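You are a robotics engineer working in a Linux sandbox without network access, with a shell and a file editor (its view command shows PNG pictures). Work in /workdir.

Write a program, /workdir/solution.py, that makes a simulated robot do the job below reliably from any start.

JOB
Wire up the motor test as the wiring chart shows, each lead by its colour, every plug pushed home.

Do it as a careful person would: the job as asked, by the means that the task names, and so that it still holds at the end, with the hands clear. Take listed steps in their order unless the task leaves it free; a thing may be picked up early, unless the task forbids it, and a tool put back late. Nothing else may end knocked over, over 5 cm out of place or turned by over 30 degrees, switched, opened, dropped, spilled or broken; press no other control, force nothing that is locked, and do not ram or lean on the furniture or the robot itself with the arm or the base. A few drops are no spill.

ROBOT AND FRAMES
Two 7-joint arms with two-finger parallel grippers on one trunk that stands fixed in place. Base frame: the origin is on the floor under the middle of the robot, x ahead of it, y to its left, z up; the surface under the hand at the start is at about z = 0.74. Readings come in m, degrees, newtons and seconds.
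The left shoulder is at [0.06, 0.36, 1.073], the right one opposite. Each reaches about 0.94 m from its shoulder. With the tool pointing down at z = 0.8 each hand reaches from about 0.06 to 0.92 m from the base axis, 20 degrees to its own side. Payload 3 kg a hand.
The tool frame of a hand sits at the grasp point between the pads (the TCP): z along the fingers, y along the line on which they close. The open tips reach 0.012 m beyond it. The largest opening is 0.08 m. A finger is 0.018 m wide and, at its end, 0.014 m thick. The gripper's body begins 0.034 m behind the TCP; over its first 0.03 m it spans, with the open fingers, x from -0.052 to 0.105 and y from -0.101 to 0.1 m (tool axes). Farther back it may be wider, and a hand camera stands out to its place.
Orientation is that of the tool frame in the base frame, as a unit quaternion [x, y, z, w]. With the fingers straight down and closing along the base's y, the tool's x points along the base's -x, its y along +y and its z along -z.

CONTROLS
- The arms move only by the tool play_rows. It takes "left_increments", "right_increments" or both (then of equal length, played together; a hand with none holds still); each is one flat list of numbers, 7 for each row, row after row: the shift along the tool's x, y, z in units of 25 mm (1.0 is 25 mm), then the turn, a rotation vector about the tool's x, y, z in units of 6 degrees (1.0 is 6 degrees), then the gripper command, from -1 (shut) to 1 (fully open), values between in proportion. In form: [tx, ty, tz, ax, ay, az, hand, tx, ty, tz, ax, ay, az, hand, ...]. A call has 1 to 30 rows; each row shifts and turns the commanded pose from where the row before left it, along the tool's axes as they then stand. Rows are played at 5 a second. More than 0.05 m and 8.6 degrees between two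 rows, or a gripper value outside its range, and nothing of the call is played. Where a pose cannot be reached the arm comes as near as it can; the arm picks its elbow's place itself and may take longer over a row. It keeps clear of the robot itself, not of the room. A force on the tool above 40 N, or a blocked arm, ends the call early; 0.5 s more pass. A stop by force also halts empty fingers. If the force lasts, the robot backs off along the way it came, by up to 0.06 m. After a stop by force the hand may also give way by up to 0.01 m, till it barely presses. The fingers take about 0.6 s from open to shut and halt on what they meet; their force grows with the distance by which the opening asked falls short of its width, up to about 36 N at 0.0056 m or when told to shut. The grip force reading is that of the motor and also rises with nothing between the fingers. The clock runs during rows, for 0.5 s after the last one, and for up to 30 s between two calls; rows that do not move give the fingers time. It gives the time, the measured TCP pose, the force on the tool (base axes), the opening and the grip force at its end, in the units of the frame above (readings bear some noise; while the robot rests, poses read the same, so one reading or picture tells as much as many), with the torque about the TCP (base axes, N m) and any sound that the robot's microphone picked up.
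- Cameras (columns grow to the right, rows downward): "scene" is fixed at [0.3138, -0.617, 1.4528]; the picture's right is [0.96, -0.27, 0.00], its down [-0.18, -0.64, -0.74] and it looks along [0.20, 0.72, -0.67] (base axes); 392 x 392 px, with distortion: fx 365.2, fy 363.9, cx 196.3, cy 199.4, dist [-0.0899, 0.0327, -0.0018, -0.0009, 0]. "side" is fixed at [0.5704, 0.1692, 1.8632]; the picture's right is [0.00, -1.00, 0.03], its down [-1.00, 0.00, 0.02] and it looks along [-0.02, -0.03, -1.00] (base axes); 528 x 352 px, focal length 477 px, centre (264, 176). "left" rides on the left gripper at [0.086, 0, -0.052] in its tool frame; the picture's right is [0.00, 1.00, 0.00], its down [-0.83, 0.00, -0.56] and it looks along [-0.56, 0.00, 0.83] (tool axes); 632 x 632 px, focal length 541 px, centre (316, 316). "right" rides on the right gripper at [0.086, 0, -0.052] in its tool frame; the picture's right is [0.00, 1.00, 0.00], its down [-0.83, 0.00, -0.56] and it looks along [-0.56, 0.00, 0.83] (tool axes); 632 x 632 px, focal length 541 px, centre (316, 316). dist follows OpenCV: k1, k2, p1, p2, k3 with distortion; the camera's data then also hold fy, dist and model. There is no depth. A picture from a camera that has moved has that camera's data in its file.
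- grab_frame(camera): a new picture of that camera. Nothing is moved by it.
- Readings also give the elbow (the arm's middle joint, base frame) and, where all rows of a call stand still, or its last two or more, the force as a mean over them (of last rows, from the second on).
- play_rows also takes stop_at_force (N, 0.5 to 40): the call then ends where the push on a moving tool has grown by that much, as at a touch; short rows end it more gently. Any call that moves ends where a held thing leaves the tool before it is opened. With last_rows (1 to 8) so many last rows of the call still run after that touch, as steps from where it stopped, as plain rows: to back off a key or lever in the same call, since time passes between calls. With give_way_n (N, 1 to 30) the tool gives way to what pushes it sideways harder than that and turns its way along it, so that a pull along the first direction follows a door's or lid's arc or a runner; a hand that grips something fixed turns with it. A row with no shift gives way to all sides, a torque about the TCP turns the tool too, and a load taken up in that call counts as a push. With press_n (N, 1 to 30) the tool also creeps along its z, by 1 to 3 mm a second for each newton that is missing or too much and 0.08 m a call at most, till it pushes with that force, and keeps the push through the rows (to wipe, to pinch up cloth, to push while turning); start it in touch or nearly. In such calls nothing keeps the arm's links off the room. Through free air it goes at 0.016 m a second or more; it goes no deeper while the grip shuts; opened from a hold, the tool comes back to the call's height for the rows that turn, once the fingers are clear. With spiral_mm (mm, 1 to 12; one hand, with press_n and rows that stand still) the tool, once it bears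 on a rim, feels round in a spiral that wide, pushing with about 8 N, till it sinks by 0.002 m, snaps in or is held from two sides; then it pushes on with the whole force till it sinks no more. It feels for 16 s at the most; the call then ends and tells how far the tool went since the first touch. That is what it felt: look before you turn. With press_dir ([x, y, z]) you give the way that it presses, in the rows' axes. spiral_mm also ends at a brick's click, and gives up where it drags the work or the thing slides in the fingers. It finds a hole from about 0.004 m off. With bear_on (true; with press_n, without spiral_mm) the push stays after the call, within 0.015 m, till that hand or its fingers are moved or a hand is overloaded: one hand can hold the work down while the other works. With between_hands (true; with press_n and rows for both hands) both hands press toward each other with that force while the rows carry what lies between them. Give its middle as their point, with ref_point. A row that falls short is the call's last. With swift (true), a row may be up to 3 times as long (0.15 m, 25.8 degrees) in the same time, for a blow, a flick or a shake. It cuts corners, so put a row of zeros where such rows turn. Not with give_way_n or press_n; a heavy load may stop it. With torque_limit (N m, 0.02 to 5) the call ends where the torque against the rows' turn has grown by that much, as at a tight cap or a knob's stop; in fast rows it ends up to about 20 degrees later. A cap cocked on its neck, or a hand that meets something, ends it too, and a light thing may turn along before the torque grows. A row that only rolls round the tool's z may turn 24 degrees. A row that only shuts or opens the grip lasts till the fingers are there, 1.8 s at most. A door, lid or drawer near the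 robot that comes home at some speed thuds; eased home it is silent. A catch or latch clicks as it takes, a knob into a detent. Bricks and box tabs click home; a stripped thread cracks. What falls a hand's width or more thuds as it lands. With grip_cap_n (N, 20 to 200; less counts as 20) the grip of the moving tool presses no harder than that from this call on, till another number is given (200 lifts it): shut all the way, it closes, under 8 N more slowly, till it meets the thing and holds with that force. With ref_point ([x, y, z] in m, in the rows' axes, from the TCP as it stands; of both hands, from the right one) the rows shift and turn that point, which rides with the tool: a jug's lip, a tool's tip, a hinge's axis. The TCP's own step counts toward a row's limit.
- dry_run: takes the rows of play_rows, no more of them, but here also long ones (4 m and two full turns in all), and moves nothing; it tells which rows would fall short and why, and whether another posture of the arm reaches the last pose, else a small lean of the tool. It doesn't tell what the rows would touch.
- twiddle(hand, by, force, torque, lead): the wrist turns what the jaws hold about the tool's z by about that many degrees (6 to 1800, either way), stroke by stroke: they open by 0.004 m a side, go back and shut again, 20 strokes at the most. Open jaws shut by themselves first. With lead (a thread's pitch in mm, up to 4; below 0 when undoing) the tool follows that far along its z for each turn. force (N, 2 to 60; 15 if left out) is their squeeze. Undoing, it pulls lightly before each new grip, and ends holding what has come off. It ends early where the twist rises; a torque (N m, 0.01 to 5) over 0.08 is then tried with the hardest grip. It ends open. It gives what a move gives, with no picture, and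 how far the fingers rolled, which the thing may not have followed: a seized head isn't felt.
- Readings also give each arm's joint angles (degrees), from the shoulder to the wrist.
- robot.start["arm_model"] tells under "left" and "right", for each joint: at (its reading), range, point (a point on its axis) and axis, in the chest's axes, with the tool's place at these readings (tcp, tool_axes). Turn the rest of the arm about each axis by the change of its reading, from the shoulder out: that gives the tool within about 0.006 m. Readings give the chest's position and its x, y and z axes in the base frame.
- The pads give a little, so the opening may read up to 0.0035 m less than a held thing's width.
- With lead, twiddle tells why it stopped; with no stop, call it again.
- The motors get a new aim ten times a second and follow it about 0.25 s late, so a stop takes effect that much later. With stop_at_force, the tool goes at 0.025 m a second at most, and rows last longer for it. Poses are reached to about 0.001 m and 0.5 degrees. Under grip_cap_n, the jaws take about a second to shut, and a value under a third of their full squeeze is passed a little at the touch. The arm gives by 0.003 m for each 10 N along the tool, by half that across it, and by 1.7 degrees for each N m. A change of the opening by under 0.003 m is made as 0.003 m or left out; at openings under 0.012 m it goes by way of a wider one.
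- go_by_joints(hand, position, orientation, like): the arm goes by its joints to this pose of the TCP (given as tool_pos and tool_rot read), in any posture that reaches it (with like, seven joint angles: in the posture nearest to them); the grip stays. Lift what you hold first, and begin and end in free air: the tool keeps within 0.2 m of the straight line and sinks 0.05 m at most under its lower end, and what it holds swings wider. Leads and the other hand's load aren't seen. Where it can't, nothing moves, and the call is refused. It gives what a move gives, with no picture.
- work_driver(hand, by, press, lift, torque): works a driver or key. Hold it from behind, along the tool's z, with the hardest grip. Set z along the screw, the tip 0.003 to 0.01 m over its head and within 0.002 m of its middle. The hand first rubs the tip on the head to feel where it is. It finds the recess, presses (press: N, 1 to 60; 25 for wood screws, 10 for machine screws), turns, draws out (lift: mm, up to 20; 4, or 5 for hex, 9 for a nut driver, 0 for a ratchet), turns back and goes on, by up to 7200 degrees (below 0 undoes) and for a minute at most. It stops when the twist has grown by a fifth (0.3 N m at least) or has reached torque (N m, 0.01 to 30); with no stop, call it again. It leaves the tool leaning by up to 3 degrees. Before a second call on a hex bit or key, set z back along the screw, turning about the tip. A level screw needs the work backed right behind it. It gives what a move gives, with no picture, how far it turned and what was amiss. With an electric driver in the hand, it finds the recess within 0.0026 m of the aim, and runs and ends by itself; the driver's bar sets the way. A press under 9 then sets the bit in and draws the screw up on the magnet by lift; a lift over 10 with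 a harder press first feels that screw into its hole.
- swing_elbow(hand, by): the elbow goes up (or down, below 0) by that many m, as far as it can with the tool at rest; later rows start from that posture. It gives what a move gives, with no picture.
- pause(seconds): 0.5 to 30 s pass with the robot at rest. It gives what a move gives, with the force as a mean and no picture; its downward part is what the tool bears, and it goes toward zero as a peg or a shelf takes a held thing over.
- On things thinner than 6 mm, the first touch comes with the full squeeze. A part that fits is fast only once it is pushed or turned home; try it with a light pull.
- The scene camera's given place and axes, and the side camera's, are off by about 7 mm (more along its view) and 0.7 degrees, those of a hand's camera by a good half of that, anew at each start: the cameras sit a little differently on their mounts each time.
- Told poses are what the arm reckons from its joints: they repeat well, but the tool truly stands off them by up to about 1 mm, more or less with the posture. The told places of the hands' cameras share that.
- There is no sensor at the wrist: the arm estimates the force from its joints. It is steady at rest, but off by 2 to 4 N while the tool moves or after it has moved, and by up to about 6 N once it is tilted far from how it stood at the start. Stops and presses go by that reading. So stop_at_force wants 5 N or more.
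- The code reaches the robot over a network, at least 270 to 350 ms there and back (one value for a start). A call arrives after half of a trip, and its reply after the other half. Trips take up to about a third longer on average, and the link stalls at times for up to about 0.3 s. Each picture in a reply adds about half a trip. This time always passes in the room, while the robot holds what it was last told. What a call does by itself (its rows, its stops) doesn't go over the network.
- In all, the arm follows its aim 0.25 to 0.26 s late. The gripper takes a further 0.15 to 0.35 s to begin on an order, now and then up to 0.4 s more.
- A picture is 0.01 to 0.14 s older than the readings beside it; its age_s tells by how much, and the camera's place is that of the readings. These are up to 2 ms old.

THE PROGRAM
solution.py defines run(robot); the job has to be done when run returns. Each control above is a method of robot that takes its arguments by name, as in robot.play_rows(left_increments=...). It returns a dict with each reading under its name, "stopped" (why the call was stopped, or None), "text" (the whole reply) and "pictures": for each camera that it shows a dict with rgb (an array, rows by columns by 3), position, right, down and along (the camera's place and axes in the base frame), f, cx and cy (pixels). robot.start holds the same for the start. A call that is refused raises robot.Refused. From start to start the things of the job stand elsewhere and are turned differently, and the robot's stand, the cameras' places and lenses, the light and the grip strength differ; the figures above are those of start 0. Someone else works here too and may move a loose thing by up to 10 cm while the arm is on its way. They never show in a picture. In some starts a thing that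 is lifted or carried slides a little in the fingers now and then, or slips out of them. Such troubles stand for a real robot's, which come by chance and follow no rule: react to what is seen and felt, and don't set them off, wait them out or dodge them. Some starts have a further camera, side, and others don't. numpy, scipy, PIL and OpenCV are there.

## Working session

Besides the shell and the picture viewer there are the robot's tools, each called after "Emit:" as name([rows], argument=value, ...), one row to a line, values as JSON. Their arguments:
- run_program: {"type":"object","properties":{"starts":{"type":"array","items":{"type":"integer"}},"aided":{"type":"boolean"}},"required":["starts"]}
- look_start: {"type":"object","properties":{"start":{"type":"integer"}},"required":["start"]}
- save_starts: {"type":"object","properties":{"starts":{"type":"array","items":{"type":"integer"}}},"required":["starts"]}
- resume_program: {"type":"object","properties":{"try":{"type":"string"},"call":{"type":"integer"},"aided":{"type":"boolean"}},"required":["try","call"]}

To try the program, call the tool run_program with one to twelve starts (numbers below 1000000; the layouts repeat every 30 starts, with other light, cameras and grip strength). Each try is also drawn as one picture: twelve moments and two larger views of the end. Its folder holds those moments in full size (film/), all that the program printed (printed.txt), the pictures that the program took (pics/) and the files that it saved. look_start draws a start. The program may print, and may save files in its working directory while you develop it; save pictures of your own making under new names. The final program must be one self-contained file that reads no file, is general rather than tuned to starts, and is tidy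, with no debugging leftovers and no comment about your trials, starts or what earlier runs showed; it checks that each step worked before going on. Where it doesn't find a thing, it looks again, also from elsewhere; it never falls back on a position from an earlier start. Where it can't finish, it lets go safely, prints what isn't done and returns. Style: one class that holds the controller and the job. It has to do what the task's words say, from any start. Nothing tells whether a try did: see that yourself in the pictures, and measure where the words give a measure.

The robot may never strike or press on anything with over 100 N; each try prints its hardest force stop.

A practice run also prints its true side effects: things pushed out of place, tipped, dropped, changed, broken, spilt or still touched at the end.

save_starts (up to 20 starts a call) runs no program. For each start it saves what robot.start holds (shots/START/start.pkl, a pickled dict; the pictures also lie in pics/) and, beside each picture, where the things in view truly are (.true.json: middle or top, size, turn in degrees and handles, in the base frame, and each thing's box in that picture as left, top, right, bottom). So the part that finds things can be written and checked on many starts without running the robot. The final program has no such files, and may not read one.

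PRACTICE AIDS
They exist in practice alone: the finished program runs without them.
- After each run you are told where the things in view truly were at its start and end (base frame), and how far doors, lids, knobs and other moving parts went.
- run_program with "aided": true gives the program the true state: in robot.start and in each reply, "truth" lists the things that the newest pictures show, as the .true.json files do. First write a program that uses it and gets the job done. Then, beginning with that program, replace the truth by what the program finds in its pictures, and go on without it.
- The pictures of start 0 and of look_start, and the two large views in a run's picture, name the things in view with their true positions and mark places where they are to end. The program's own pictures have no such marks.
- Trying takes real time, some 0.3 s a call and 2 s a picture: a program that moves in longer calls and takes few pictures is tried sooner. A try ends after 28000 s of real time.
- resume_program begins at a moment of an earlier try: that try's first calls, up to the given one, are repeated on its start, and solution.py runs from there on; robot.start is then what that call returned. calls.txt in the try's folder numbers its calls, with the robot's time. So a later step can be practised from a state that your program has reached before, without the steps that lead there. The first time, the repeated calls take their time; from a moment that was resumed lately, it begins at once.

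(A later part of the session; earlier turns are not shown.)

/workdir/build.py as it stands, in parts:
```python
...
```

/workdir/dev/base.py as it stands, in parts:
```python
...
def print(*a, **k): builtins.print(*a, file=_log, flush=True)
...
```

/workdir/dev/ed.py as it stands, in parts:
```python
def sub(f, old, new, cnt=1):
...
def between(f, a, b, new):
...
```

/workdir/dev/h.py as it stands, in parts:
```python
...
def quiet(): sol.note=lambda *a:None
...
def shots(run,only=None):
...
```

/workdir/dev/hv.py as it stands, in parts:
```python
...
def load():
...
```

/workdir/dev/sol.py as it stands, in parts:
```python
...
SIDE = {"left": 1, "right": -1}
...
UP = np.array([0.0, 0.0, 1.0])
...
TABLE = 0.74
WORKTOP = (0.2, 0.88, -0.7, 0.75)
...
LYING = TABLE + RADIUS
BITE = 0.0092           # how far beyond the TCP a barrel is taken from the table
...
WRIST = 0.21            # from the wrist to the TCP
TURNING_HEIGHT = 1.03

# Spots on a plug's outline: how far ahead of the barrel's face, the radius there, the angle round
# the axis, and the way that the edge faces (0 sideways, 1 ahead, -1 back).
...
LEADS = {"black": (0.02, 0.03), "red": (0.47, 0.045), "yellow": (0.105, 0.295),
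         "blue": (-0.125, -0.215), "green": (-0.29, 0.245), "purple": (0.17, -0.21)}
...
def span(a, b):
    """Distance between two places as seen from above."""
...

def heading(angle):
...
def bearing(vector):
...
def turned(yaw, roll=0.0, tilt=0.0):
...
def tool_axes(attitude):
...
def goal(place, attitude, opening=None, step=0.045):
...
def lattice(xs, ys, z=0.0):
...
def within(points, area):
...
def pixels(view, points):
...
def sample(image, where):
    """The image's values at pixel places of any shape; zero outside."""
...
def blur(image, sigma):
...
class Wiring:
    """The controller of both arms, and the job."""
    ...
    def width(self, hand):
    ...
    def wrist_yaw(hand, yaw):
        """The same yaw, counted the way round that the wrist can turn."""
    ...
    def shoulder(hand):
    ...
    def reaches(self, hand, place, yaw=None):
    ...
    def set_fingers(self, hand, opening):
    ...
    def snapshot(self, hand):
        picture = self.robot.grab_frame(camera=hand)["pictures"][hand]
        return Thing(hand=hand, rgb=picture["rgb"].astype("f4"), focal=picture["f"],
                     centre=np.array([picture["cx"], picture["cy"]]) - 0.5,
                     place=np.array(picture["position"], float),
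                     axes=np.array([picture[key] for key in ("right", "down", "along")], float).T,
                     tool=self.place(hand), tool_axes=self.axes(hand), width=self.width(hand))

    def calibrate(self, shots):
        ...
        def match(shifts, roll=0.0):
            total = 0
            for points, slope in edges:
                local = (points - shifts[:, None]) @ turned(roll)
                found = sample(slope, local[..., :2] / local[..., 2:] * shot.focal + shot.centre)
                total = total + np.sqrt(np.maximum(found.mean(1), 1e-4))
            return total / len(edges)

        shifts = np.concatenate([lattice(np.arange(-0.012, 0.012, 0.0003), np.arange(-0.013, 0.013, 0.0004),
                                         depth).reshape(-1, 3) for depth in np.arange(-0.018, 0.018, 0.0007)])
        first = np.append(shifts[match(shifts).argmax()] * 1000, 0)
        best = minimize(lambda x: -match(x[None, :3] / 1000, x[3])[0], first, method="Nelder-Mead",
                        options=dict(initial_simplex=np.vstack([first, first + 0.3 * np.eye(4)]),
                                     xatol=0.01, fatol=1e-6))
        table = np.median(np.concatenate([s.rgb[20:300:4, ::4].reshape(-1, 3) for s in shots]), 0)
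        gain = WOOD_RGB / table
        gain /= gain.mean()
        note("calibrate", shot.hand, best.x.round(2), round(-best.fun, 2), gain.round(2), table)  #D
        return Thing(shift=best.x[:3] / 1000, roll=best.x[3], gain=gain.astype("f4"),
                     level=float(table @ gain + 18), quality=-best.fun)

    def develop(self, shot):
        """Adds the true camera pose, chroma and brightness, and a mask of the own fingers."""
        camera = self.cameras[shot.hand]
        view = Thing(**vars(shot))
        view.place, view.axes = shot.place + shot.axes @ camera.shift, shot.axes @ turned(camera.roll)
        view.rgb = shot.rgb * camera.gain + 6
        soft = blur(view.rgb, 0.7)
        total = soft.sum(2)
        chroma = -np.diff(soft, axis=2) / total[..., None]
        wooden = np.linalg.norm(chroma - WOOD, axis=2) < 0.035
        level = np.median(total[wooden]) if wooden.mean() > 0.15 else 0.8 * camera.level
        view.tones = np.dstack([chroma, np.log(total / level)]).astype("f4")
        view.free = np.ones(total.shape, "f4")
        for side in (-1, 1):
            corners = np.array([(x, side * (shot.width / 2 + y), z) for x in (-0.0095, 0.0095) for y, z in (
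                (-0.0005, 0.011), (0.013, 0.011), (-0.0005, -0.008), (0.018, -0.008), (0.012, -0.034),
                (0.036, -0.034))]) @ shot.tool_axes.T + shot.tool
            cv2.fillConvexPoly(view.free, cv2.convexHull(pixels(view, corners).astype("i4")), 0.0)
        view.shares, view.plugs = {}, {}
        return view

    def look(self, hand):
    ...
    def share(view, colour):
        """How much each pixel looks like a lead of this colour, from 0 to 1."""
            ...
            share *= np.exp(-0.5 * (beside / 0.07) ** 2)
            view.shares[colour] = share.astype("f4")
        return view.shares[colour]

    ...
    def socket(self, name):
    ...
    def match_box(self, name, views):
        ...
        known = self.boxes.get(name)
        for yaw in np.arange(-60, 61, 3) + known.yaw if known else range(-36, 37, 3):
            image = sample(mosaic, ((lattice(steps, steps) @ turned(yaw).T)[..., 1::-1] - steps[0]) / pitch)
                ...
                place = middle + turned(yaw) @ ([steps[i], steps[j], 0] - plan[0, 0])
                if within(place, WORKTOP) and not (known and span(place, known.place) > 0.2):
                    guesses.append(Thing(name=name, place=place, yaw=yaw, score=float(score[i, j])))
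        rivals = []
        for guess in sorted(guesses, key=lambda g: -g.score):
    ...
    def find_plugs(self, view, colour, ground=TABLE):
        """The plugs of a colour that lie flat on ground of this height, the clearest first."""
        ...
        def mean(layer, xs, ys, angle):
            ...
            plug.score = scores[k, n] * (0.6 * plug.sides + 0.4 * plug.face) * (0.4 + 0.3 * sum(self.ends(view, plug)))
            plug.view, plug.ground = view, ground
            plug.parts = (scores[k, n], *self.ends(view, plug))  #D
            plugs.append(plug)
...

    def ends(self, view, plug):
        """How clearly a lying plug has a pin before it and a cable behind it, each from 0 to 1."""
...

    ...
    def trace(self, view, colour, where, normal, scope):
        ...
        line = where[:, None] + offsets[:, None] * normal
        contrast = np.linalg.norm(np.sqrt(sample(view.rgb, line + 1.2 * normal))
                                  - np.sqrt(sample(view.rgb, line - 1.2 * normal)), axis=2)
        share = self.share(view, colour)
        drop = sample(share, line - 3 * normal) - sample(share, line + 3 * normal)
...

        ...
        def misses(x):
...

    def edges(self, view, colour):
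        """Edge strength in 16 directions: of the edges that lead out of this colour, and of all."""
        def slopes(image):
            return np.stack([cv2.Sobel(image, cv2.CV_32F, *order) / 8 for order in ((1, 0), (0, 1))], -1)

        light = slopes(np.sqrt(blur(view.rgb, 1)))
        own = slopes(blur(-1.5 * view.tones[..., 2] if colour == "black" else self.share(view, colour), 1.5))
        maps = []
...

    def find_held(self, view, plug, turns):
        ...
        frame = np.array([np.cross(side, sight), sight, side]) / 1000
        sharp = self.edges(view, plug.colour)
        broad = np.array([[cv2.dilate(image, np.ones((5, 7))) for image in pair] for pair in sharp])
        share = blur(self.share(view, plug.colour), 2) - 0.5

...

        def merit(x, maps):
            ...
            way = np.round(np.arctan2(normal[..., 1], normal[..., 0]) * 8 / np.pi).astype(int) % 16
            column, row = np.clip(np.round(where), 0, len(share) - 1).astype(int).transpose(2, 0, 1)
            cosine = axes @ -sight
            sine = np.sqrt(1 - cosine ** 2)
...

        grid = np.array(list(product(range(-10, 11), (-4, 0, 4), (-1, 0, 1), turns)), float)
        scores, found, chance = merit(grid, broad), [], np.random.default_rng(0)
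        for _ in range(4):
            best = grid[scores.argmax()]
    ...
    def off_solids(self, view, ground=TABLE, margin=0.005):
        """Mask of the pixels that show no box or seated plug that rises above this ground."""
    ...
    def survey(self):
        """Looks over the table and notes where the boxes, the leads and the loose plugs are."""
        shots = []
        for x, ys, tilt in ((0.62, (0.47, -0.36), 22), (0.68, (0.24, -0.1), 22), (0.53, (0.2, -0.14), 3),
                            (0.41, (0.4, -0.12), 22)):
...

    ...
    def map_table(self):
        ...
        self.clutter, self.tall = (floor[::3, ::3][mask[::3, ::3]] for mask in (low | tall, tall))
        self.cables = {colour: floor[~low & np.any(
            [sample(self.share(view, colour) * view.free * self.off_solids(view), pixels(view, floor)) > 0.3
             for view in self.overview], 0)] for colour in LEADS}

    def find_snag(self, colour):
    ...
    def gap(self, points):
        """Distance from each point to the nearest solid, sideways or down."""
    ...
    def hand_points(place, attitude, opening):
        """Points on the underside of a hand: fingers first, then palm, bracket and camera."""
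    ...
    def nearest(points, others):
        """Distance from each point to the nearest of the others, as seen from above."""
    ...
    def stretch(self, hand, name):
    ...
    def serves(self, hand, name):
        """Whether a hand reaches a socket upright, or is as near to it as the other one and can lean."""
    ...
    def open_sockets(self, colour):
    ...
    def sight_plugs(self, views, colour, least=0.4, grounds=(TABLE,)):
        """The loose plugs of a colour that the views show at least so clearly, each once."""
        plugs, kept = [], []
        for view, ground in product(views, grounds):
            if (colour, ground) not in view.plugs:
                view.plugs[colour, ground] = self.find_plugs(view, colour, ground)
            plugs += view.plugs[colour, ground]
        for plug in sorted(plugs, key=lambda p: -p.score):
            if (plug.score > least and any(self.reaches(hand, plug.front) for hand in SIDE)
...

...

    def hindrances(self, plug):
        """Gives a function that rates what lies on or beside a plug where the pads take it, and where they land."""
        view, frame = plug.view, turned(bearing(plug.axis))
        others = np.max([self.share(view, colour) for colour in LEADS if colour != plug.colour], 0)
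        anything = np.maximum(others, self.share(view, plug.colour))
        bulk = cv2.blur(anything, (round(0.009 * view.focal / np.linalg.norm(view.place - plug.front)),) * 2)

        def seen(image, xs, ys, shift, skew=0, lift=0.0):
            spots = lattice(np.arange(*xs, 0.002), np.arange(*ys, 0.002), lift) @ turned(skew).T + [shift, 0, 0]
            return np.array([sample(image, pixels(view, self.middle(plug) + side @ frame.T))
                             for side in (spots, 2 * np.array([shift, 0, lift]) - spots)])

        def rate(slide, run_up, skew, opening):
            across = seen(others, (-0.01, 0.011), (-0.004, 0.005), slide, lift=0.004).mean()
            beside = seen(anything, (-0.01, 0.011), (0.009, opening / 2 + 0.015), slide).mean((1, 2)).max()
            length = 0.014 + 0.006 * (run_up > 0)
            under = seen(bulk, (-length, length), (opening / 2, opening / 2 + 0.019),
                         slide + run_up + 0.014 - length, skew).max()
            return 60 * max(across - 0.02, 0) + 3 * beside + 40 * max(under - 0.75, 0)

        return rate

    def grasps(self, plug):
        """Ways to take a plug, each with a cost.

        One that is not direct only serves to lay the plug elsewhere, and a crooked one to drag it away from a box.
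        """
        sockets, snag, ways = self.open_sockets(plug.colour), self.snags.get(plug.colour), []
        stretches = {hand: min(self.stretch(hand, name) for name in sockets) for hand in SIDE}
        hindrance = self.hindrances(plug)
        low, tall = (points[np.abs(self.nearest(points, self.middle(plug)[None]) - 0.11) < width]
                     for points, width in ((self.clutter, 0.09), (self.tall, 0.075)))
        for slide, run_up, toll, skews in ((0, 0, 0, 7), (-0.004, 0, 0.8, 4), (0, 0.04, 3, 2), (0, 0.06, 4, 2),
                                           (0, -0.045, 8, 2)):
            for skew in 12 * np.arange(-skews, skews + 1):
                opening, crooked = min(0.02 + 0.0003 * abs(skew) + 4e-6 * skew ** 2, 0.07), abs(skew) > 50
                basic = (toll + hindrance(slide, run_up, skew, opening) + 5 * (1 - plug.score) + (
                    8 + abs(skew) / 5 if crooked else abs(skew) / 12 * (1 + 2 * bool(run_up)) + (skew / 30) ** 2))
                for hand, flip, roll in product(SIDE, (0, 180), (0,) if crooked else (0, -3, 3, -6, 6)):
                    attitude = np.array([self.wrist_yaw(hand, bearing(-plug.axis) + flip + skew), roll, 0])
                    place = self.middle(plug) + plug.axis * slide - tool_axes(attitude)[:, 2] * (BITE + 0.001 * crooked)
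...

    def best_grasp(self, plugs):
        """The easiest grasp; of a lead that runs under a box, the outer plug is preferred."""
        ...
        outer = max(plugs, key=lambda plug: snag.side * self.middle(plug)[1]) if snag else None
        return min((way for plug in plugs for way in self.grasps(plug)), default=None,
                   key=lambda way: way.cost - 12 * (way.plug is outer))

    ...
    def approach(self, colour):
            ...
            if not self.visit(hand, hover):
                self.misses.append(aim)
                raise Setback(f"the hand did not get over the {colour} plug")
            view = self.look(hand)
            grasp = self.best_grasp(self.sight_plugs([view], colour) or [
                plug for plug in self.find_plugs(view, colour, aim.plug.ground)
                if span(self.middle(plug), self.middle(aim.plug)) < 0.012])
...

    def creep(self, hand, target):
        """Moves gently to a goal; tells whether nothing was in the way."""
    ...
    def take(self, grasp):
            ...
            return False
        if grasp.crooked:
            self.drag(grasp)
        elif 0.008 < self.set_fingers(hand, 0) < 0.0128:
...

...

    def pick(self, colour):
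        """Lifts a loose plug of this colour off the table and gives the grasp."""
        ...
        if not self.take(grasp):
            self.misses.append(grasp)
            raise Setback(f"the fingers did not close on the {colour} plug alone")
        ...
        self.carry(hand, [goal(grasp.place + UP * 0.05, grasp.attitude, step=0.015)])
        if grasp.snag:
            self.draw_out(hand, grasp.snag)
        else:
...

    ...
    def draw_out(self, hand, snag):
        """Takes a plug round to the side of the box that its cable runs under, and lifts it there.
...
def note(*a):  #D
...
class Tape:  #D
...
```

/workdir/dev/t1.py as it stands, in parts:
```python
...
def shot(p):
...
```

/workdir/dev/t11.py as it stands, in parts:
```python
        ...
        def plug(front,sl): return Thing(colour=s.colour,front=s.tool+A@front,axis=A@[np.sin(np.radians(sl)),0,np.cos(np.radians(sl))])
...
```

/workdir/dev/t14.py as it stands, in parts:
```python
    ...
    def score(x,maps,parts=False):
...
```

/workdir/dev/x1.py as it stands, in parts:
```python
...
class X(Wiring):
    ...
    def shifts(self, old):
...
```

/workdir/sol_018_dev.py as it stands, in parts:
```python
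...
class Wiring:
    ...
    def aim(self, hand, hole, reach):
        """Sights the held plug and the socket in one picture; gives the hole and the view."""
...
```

```bash
cd /workdir; cp -r src src_036; cat dev/ed.py; cd dev; python3 - <<'E'
from ed import *
# ---- memory
sub(C,'''        return Thing(hand=hand, rgb=picture["rgb"].astype("f4"), focal=picture["f"],''','''        return Thing(hand=hand, rgb=picture["rgb"], focal=picture["f"],''')
sub(C,'''        shifts = np.concatenate([lattice(np.arange(-0.012, 0.012, 0.0003), np.arange(-0.013, 0.013, 0.0004),
                                         depth).reshape(-1, 3) for depth in np.arange(-0.018, 0.018, 0.0007)])
        first = np.append(shifts[match(shifts).argmax()] * 1000, 0)
''','''        layers = [lattice(np.arange(-0.012, 0.012, 0.0003), np.arange(-0.013, 0.013, 0.0004), depth).reshape(-1, 3)
                  for depth in np.arange(-0.018, 0.018, 0.0007)]
        first = np.append(np.concatenate(layers)[np.argmax([match(layer) for layer in layers])] * 1000, 0)
''')
sub(C,'''        view.rgb = shot.rgb * camera.gain + 6
        soft = blur(view.rgb, 0.7)
''','''        soft = blur(self.balanced(view), 0.7)
''')
sub(C,'''    def develop(self, shot):''','''    def balanced(self, view):
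        return view.rgb * self.cameras[view.hand].gain + 6

    def develop(self, shot):''')
sub(C,'''            view.shares[colour] = share.astype("f4")
        return view.shares[colour]''','''            view.shares[colour] = np.round(255 * share).astype("u1")
        return view.shares[colour] / np.float32(255)''')
sub(C,'''        contrast = np.linalg.norm(np.sqrt(sample(view.rgb, line + 1.2 * normal))
                                  - np.sqrt(sample(view.rgb, line - 1.2 * normal)), axis=2)
''','''        outside, inside = np.sqrt(sample(self.balanced(view), [line + 1.2 * normal, line - 1.2 * normal]))
        contrast = np.linalg.norm(outside - inside, axis=2)
''')
sub(C,'''    def edges(self, view, colour):
        """Edge strength in 16 directions: of the edges that lead out of this colour, and of all."""
        def slopes(image):
            return np.stack([cv2.Sobel(image, cv2.CV_32F, *order) / 8 for order in ((1, 0), (0, 1))], -1)

        light = slopes(np.sqrt(blur(view.rgb, 1)))
''','''    def edges(self, view, colour, columns):
        """Edge strength in 16 directions: of the edges that lead out of this colour, and of all."""
        def slopes(image):
            return np.stack([cv2.Sobel(image, cv2.CV_32F, *order)[:, columns] / 8 for order in ((1, 0), (0, 1))], -1)

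        light = slopes(np.sqrt(blur(self.balanced(view), 1)))
''')
sub(C,'''        sharp = self.edges(view, plug.colour)
''','''        first = int(np.clip(pixels(view, middle)[0] - 100, 0, view.free.shape[1] - 200))
        sharp = self.edges(view, plug.colour, slice(first, first + 200))
''')
sub(C,'''            column, row = np.clip(np.round(where), 0, len(share) - 1).astype(int).transpose(2, 0, 1)
''','''            column, row = np.clip(np.round(where) - [first, 0], 0, [199, len(share) - 1]).astype(int).transpose(2, 0, 1)
''')
sub(C,'''            plug.view, plug.ground = view, ground
''','''            plug.ground = ground
''')
sub(C,'''    def ends(self, view, plug):''','''    def plugs_in(self, view, colour, ground):
        """The same, worked out once for each view, and each with its view."""
        if (colour, ground) not in view.plugs:
            view.plugs[colour, ground] = self.find_plugs(view, colour, ground)
        return [Thing(view=view, **vars(plug)) for plug in view.plugs[colour, ground]]

    def follow_cable(self, plug):
        """Follows the cable behind a lying plug; yields the length from the barrel, the place and the way."""
        share, bends = blur(self.share(plug.view, plug.colour) * plug.view.free, 1), np.arange(-40, 41, 4)
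        place, angle = plug.front - plug.axis * 0.042 - UP * 0.003, bearing(-plug.axis)
        for length in np.arange(0.035, 0.17, 0.007):
            ways = np.array([heading(angle + bend) for bend in bends])
            ahead = place + ways[:, None] * np.linspace(0.004, 0.016, 7)[:, None]
            seen = sample(share, pixels(plug.view, ahead)).mean(1) - 0.002 * np.abs(bends)
            if seen.max() < 0.2:
                return
            angle += bends[seen.argmax()]
            place = place + 0.007 * heading(angle)
            yield length, place, angle

    def ends(self, view, plug):''')
# ---- boxes anywhere
sub(C,'''        for yaw in np.arange(-60, 61, 3) + known.yaw if known else range(-36, 37, 3):''','''        for yaw in np.arange(-180, 180, 4) + known.yaw if known else range(-36, 37, 3):''')
sub(C,'''                if within(place, WORKTOP) and not (known and span(place, known.place) > 0.2):
                    guesses.append(Thing(name=name, place=place, yaw=yaw, score=float(score[i, j])))
''','''                moved = span(place, known.place) + abs(yaw - known.yaw) / 1000 if known else 0
                if within(place, WORKTOP):
                    guesses.append(Thing(name=name, place=place, yaw=yaw, score=score[i, j] - 0.5 * moved))
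''')
sub(D,'''        shots = []
        for x, ys, tilt in''','''        shots, self.overview = [], []
        for x, ys, tilt in''')
sub(D,'''        self.cables = {colour: floor[~low & np.any(
            [sample(self.share(view, colour) * view.free * self.off_solids(view), pixels(view, floor)) > 0.3
             for view in self.overview], 0)] for colour in LEADS}
''','''        dyed = np.zeros((len(LEADS), *low.shape), bool)
        for view in self.overview:
            where, shown = pixels(view, floor), view.free * self.off_solids(view)
            dyed |= [sample(self.share(view, colour) * shown, where) > 0.3 for colour in LEADS]
        self.cables = {colour: floor[mask & ~low] for colour, mask in zip(LEADS, dyed)}
''')
sub(D,'''        plugs, kept = [], []
        for view, ground in product(views, grounds):
            if (colour, ground) not in view.plugs:
                view.plugs[colour, ground] = self.find_plugs(view, colour, ground)
            plugs += view.plugs[colour, ground]
''','''        plugs = [plug for view, ground in product(views, grounds) for plug in self.plugs_in(view, colour, ground)]
        kept = []
''')
sub(D,"plug for plug in self.find_plugs(view, colour, aim.plug.ground)","plug for plug in self.plugs_in(view, colour, aim.plug.ground)")
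s=open(D).read()
s=s.replace("self.misses.append(aim)","self.remember_miss(aim)").replace("self.misses.append(grasp)","self.remember_miss(grasp)")
open(D,'w').write(s)
sub(D,'''    def best_grasp(self, plugs):''','''    def remember_miss(self, grasp):
        self.misses.append(Thing(place=grasp.place, attitude=grasp.attitude, run_up=grasp.run_up))

    def best_grasp(self, plugs):''')
E
cd ..; python3 build.py lib; cd dev; python3 mem.py 036_start4 600 > /tmp/o2.txt; diff <(cut -c1-110 /tmp/o1.txt) <(cut -c1-110 /tmp/o2.txt) | grep -c '^>'; diff <(cut -c1-110 /tmp/o1.txt) <(cut -c1-110 /tmp/o2.txt) | grep "held\|box" | head -12
```

```text
def sub(f, old, new, cnt=1):
    s=open(f).read(); assert s.count(old)>=1, old; open(f,'w').write(s.replace(old,new,cnt))
def between(f, a, b, new):
    s=open(f).read(); i=s.index(a); j=s.index(b,i) if b else len(s); open(f,'w').write(s[:i]+new+s[j:])
A='/workdir/src/a_head.py'; B='/workdir/src/b_motion.py'; D='/workdir/src/d_job.py'; C='/workdir/src/c_vision.py'; Z='/workdir/src/z_dev.py'
1750 lines
45
<  84  214 held score 3.55 sides 0.62 face 1.00 front [-0.9 -0.2 22. ] slant 1.3 TRUE []
>  84  214 held score 3.56 sides 0.62 face 1.00 front [-0.9 -0.2 22. ] slant 1.3 TRUE []
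< 119  330 held score 3.85 sides 0.67 face 1.00 front [-0.3  0.3 22.7] slant 2.7 TRUE []
> 119  330 held score 3.76 sides 0.67 face 1.00 front [-0.4  0.3 22.7] slant 3.1 TRUE []
< 152  412 held score 4.06 sides 0.62 face 1.00 front [-0.3  0.7 21.9] slant 1.2 TRUE []
> 152  412 held score 4.07 sides 0.62 face 1.00 front [-0.3  0.7 21.9] slant 1.2 TRUE []
< 188  499 held score 4.27 sides 0.60 face 1.00 front [-0.3 -0.7 22.7] slant 0.1 TRUE []
> 188  499 held score 4.28 sides 0.62 face 1.00 front [-0.3 -0.7 22.7] slant 0.1 TRUE []
< 190  502 held score 3.72 sides 0.75 face 1.00 front [-0.7 -0.6 22.4] slant 0.9 TRUE []
> 190  502 held score 3.71 sides 0.75 face 1.00 front [-0.7 -0.6 22.5] slant 0.9 TRUE []
< 243  662 held score 3.84 sides 0.23 face 0.93 front [13.  -0.8  9. ] slant 90.9 TRUE []
> 243  662 held score 3.84 sides 0.24 face 0.93 front [13.  -0.8  9. ] slant 90.9 TRUE []calibrate n 12 rss 141 peak 141
develop n 12 rss 154 peak 153
develop n 12 rss 166 peak 166
develop n 12 rss 175 peak 175
develop n 12 rss 187 peak 187
match_box n 12 rss 178 peak 203
occupied n 12 rss 191 peak 218
read_chart n 15 rss 229 peak 228
find_held n 33 rss 249 peak 428
find_held n 84 rss 237 peak 438
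find_held n 372 rss 238 peak 452
{'calibrate': 1.4, 'develop': 3.4, 'match_box': 8.8, 'occupied': 2.6, 'map_table': 4.4, 'read_chart': 0.2, 'find_plugs': 28.7, 'grasps': 21.7, 'free_spot': 0.5, 'find_held': 26.0, 'cable_over': 0.3} cpu 102.126912877 rss 230.5234375
```

```bash
cd /workdir/dev; python3 - <<'E'
from ed import *
sub(C,'''        scores, found, chance = merit(grid, broad), [], np.random.default_rng(0)
''','''        scores = np.concatenate([merit(part, broad) for part in np.array_split(grid, 21)])
        found, chance = [], np.random.default_rng(0)
''')
between(D,'    def hindrances(self, plug):','    def remember_miss(','''    def hindrances(self, plug):
        """Gives a function that rates what lies on or beside a lead where the pads take it, and where they land."""
        view = plug.view
        others = np.max([self.share(view, colour) for colour in LEADS if colour != plug.colour], 0)
        anything = np.maximum(others, self.share(view, plug.colour))
        bulk = cv2.blur(anything, (round(0.009 * view.focal / np.linalg.norm(view.place - plug.front)),) * 2)

        def seen(image, middle, angle, xs, ys):
            spots = lattice(np.arange(*xs, 0.002), np.arange(*ys, 0.002)) @ turned(angle).T
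            return sample(image, pixels(view, middle + np.array([spots, -spots])))

        def rate(middle, angle, run_up, skew, opening):
            across = seen(others, middle + UP * 0.004, angle, (-0.01, 0.011), (-0.004, 0.005)).mean()
            beside = seen(anything, middle, angle, (-0.01, 0.011), (0.009, opening / 2 + 0.015)).mean((1, 2)).max()
            length = 0.014 + 0.006 * (run_up > 0)
            under = seen(bulk, middle + (run_up + 0.014 - length) * heading(angle), angle + skew,
                         (-length, length), (opening / 2, opening / 2 + 0.019)).max()
            return 150 * max(across - 0.03, 0) + 3 * beside + 40 * max(under - 0.75, 0)

        return rate

    def barrel_grasps(self, plug, hindrance):
        """Ways to lift a plug. One that is not direct only serves to lay it elsewhere."""
        sockets, snag, angle = self.open_sockets(plug.colour), self.snags.get(plug.colour), bearing(plug.axis)
        stretches = {hand: min(self.stretch(hand, name) for name in sockets) for hand in SIDE}
        for slide, run_up, toll, skews in ((0, 0, 0, 4), (-0.004, 0, 0.8, 4), (0, 0.04, 3, 2), (0, 0.06, 4, 2),
                                           (0, -0.045, 8, 2)):
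            for skew in 12 * np.arange(-skews, skews + 1):
                middle, opening = self.middle(plug) + plug.axis * slide, 0.02 + 0.0003 * abs(skew) + 4e-6 * skew ** 2
                basic = (toll + hindrance(middle, angle, run_up, skew, opening)
                         + abs(skew) / 12 * (1 + 2 * bool(run_up)) + (skew / 30) ** 2)
                for hand, flip, roll in product(SIDE, (0, 180), (0, -3, 3, -6, 6)):
                    attitude = np.array([self.wrist_yaw(hand, angle + 180 + flip + skew), roll, 0])
                    direct = not (flip or snag) and any(self.serves(hand, name) for name in sockets)
                    cost = (basic + abs(roll) / 4 + 7 * (not direct) + 2 * bool(flip)
                            + 10 * bool(snag and snag.side != SIDE[hand])
                            + 100 * direct * max(stretches[hand] - max(0.73, min(stretches.values())), 0))
                    yield Thing(hand=hand, plug=plug, place=middle - tool_axes(attitude)[:, 2] * BITE, attitude=attitude,
                                opening=opening, run_up=run_up, tail=0, direct=direct, cost=cost)

    def cable_grasps(self, plug, hindrance):
        """Ways to pinch the cable behind a plug, which is then towed by that tail."""
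        for (tail, point, angle), skew in product(self.follow_cable(plug), range(-45, 46, 15)):
            opening = 0.02 + 0.0003 * abs(skew)
            cost = TOWING_COST + 40 * abs(tail - 0.05) + abs(skew) / 10 + hindrance(point, angle, 0, skew, opening)
            for hand, flip in product(SIDE, (0, 180)):
                yield Thing(hand=hand, plug=plug, place=np.append(point[:2], plug.ground + 0.0125), opening=opening,
                            attitude=np.array([self.wrist_yaw(hand, angle + flip + skew), 0, 0]), run_up=0, tail=tail,
                            cost=cost)

    def easiest(self, plug):
        """The easiest way to take a plug, if a hand has room for any."""
        hindrance, best = self.hindrances(plug), None
        low, tall = (points[self.nearest(points, plug.front[None]) < 0.3] for points in (self.clutter, self.tall))
        for way in sorted([*self.barrel_grasps(plug, hindrance), *self.cable_grasps(plug, hindrance)],
                          key=lambda way: way.cost):
            hand, places = way.hand, (way.place, way.place + way.run_up * plug.axis)
            way.cost += (5 * (1 - plug.score) + 2 * span(way.place, self.shoulder(hand))
                         + 100 * max(-0.25 - SIDE[hand] * way.place[1], 0))
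            if (best and way.cost > best.cost) or not all(self.reaches(hand, p, way.attitude[0]) for p in places):
                continue
            points = np.array([self.hand_points(place, way.attitude, way.opening) for place in places])
            gaps = self.gap(points)
            room = min(gaps[:, :16].min() - 0.001 + 0.004 * (way.tail > 0 and plug.ground > TABLE), gaps[:, 16:].min())
            if room < -0.001:
                continue
            near = np.clip(1.2 - self.nearest(points, tall).min(0) / 0.016, 0, 1)
            brush = sum(part.max() for part in np.array_split(near, 6))
            way.cost += (1500 * max(0.004 - room, 0) + brush * (30 if way.run_up else 10)
                         + 5 * (self.nearest(points[:, :16], low).min() < 0.004))
            for miss in self.misses:
                alike = (miss.run_up == way.run_up) * (1 + (np.abs(miss.attitude - way.attitude).max() < 10))
                way.cost += (1 + 5 * alike) * (span(miss.place, way.place) < 0.012)
            best = way if best is None or way.cost < best.cost else best
        return best

''')
sub(D,'''        return min((way for plug in plugs for way in self.grasps(plug)), default=None,
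''','''        return min(filter(None, map(self.easiest, plugs)), default=None,
''')
sub(D,'''            view = self.look(hand)
            grasp = self.best_grasp(self.sight_plugs([view], colour) or [''','''            if aim.tail:
                return aim
            view = self.look(hand)
            grasp = self.best_grasp(self.sight_plugs([view], colour) or [''')
between(D,'        if grasp.crooked:\n','    def pick(self','''        if grasp.tail:
            self.tow(grasp)
        elif 0.008 < self.set_fingers(hand, 0) < 0.0128:
            return True
        self.set_fingers(hand, min(max(grasp.opening, self.width(hand) + 0.01), 0.08))
        return False

    def tow(self, grasp):
        """Pinches the cable between the fingers and draws its plug toward open table."""
        hand, plug, anchor = grasp.hand, self.middle(grasp.plug), self.anchor(grasp.plug.colour)
        points = self.hand_points(grasp.place + UP * 0.003, grasp.attitude, grasp.opening)

        def merit(shift):
            end = grasp.place + shift
            pull = max(span(end, plug) - grasp.tail, 0)
            room = self.gap((plug + pull * heading(bearing(end - plug)))[None] * [1, 1, 0])[0]
            blocked = (min(self.gap(points + part * shift).min() for part in (0.15, 0.4, 0.7, 1)) < 0
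                       or not self.reaches(hand, end, grasp.attitude[0]))
            taut = 0 if anchor is None else max(span(end, anchor) + grasp.tail - 0.38, 0)
            return (min(room, 0.09) + min(pull, 0.06) - blocked - 2 * taut - 0.1 * np.linalg.norm(shift)
                    + 2 * min(self.nearest(end, self.clutter) - 0.1, 0)
                    + 5 * min(self.nearest(points + shift, self.tall).min() - 0.02, 0))

        shift = max((length * heading(angle) for length in (0.04, 0.07, 0.1, 0.14) for angle in range(0, 360, 15)),
                    key=merit)
        self.set_fingers(hand, 0.0015)
        note("tow", grasp.tail, shift, merit(shift))  #D
        self.creep(hand, goal(grasp.place + shift + UP * 0.003, grasp.attitude))
        self.laid[grasp.plug.colour] = self.place(hand) * [1, 1, 0] + UP * LYING

''')
sub(D,'''        if grasp.snag:
            self.draw_out(hand, grasp.snag)''','''        if self.snags.get(colour):
            self.draw_out(hand, self.snags[colour])''')
sub(A,"TURNING_HEIGHT = 1.03\n","TURNING_HEIGHT = 1.03\nTOWING_COST = 15        # on the scale on which grasps are rated; an easy one costs about 1\n")
E
grep -n "crooked\|\.snag\b\|grasps(" ../src/*.py; cd ..; python3 build.py lib; cd dev; python3 mem.py 036_start4 600 > /tmp/o2.txt; diff <(cut -c1-110 /tmp/o1.txt) <(cut -c1-110 /tmp/o2.txt) | grep "grasp" | head -12
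```

```text
../src/d_job.py:241:    def barrel_grasps(self, plug, hindrance):
../src/d_job.py:260:    def cable_grasps(self, plug, hindrance):
../src/d_job.py:274:        for way in sorted([*self.barrel_grasps(plug, hindrance), *self.cable_grasps(plug, hindrance)],
1775 lines
<  17   45 grasp red left [0.4833 0.3056 0.755 ] [-21.   0.   0.]  0 cost 8.1 score 0.96 [0.4833 0.3056 0.7458] 
<  60  137 grasp green left [0.5482 0.3898 0.755 ] [22.  0.  0.]  0 cost 1.2 score 0.95 [0.5482 0.3898 0.7458] -
<  97  245 grasp green right [ 0.4115 -0.0798  0.755 ] [40.  0.  0.]  0 cost 1.1 score 0.97 [ 0.4115 -0.0798  0.
< 130  354 grasp purple right [ 0.6665 -0.2757  0.7552] [15.  0.  0.]  0 cost 2.7 score 0.86 [ 0.6665 -0.2757  0
< 168  447 grasp purple left [0.4543 0.1042 0.7552] [-75.   0.   0.]  0 cost 1.7 score 0.85 [0.4543 0.1042 0.746
< 200  525 grasp black right [ 0.4929 -0.1795  0.755 ] [32.  0.  0.]  0 cost 8.3 score 0.93 [ 0.4929 -0.1795  0.
< 233  636 grasp black left [0.4707 0.0426 0.755 ] [-77.   0.   0.]  0 cost 2.5 score 0.70 [0.4707 0.0426 0.7458
< 270  726 grasp black left [0.4018 0.2402 0.755 ] [10.  0.  0.]  0 cost 3.4 score 0.96 [0.3978 0.2395 0.7458] -
< 278  745 grasp black left [0.3981 0.2386 0.755 ] [23.  0.  0.]  0 cost 9.8 score 0.93 [0.3981 0.2386 0.7458] -
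< 309  816 grasp blue left [0.5169 0.4807 0.755 ] [-69.   0.   0.]  0 cost 8.3 score 0.92 [0.5169 0.4807 0.7458]
< 348  910 grasp blue right [ 0.4015 -0.079   0.7551] [50.  0.  0.]  0 cost 1.1 score 0.96 [ 0.4015 -0.079   0.7
< 385 1000 grasp blue right [0.4295 0.0031 0.7551] [32.  0.  0.]  0 cost 1.2 score 0.97 [0.4295 0.0031 0.7459] -Traceback (most recent call last):
  File "/workdir/dev/mem.py", line 31, in <module>
    for n in 'calibrate develop match_box map_table read_chart find_plugs find_held grasps free_spot occupied cable_over'.split(): wrap(n)
                                                                                                                                   ~~~~^^^
  File "/workdir/dev/mem.py", line 23, in wrap
    f=getattr(sol.Wiring,name)
AttributeError: type object 'Wiring' has no attribute 'grasps'
```

```bash
cd /workdir/dev; python3 - <<'E'
from ed import *
sub(D,'''            cost = TOWING_COST + 40 * abs(tail - 0.05) + abs(skew) / 10 + hindrance(point, angle, 0, skew, opening)
''','''            cost = (TOWING_COST + 40 * abs(tail - 0.05) + abs(skew) / 10 + hindrance(point, angle, 0, skew, opening)
                    + 30 * bool(self.snags.get(plug.colour)))
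''')
E
sed -i 's/find_held grasps/find_held easiest/' mem.py; cd ..; python3 build.py lib; cd dev; python3 mem.py 036_start4 600 > /tmp/o2.txt; diff <(cut -c1-110 /tmp/o1.txt) <(cut -c1-110 /tmp/o2.txt) | grep "grasp" | head -12
cat > t61.py <<'E'
from h import *
quiet()
w=Wiring.__new__(Wiring); w.__dict__.update(pickle.load(open('/tmp/w12.pkl','rb'))); w.misses=[]
ims=[]
for run,n,c in (('036_start12',515,'purple'),('036_start12',524,'purple'),('036_start12',530,'purple'),('036_start6',227,'black'),('036_start6',248,'black'),('036_start6',322,'blue')):
    if run!='036_start12' and w.chart:
        w=Wiring(Tape(None,'/workdir/runs/'+run,9999)); w.survey(); w.snags={}; w2=w; chart=w.chart; w.chart={}
    if run!='036_start12': w.open_sockets=lambda c:chart[c][:1]; w.anchor=lambda c:w.socket(chart[c][1])
    s=shots(run,[n])[0]; s.rgb=s.rgb.astype('u1'); v=w.develop(s); P=w.plugs_in(v,c,TABLE)[:1]; im=s.rgb[...,::-1].copy()
    for p in P:
        for l,pt,a in w.follow_cable(p): cv2.circle(im,tuple(pixels(v,pt).astype(int)),2,(0,255,255),-1)
        g=w.easiest(p); print(n,p.score,g and (g.hand,g.place,g.attitude,g.tail,g.cost))
        if g:
            for q in w.hand_points(g.place,g.attitude,g.opening)[:16]: cv2.circle(im,tuple(pixels(v,q).astype(int)),1,(0,0,255),-1)
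    ims.append(cv2.resize(im,(460,460),interpolation=cv2.INTER_AREA))
cv2.imwrite('../v/a.png',np.vstack([np.hstack(ims[:3]),np.hstack(ims[3:])]))
E
python3 t61.py
```

```text
1776 lines
< 130  354 grasp purple right [ 0.6665 -0.2757  0.7552] [15.  0.  0.]  0 cost 2.7 score 0.86 [ 0.6665 -0.2757  0
< 168  447 grasp purple left [0.4543 0.1042 0.7552] [-75.   0.   0.]  0 cost 1.7 score 0.85 [0.4543 0.1042 0.746
< 200  525 grasp black right [ 0.4929 -0.1795  0.755 ] [32.  0.  0.]  0 cost 8.3 score 0.93 [ 0.4929 -0.1795  0.
< 233  636 grasp black left [0.4707 0.0426 0.755 ] [-77.   0.   0.]  0 cost 2.5 score 0.70 [0.4707 0.0426 0.7458
< 270  726 grasp black left [0.4018 0.2402 0.755 ] [10.  0.  0.]  0 cost 3.4 score 0.96 [0.3978 0.2395 0.7458] -
< 278  745 grasp black left [0.3981 0.2386 0.755 ] [23.  0.  0.]  0 cost 9.8 score 0.93 [0.3981 0.2386 0.7458] -
< 309  816 grasp blue left [0.5169 0.4807 0.755 ] [-69.   0.   0.]  0 cost 8.3 score 0.92 [0.5169 0.4807 0.7458]
< 348  910 grasp blue right [ 0.4015 -0.079   0.7551] [50.  0.  0.]  0 cost 1.1 score 0.96 [ 0.4015 -0.079   0.7
< 385 1000 grasp blue right [0.4295 0.0031 0.7551] [32.  0.  0.]  0 cost 1.2 score 0.97 [0.4295 0.0031 0.7459] -
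< 419 1079 grasp red left [0.4263 0.3545 0.7553] [-113.    0.    0.]  0 cost 1.8 score 0.78 [0.4263 0.3545 0.746
< 459 1175 grasp red left [0.6624 0.3918 0.755 ] [-115.    0.    0.]  0 cost 2.2 score 0.81 [0.6624 0.3918 0.745
< 495 1262 grasp yellow right [ 0.5203 -0.2861  0.7551] [5. 0. 0.]  0 cost 1.4 score 0.90 [ 0.5203 -0.2861  0.74
515 0.758892879456404 ('right', array([ 0.577 , -0.1687,  0.7525]), array([146.5762,   0.    ,   0.    ]), np.float64(0.16799999999999998), np.float64(61.91920602758695))
524 0.8594180345535278 None
530 0.8169769462846688 ('right', array([ 0.5613, -0.1744,  0.7525]), array([134.203,   0.   ,   0.   ]), np.float64(0.154), np.float64(53.08094527882222))
227 0.2671188083986295 ('left', array([0.4183, 0.196 , 0.7525]), array([32.1744,  0.    ,  0.    ]), np.float64(0.042), np.float64(24.281740751777125))
248 0.37069777650368235 ('left', array([0.4173, 0.1958, 0.7525]), array([36.9246,  0.    ,  0.    ]), np.float64(0.042), np.float64(23.7530616087505))
322 0.828110933303833 ('left', array([0.3196, 0.1831, 0.7551]), array([-53.9694,   0.    ,   0.    ]), 0, np.float64(1.5422087935990632))calibrate n 12 rss 142 peak 141
develop n 12 rss 154 peak 154
develop n 12 rss 166 peak 166
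develop n 12 rss 175 peak 175
develop n 12 rss 187 peak 187
match_box n 12 rss 178 peak 204
occupied n 12 rss 191 peak 218
read_chart n 15 rss 229 peak 229
find_held n 33 rss 238 peak 269
cable_over n 117 rss 242 peak 283
{'calibrate': 1.4, 'develop': 0.9, 'match_box': 8.9, 'occupied': 1.0, 'map_table': 1.9, 'read_chart': 0.2, 'find_plugs': 14.4, 'easiest': 1.1, 'free_spot': 0.1, 'find_held': 4.0, 'cable_over': 0.0} cpu 34.902475626 rss 213.63671875
diverged/end at 130
```

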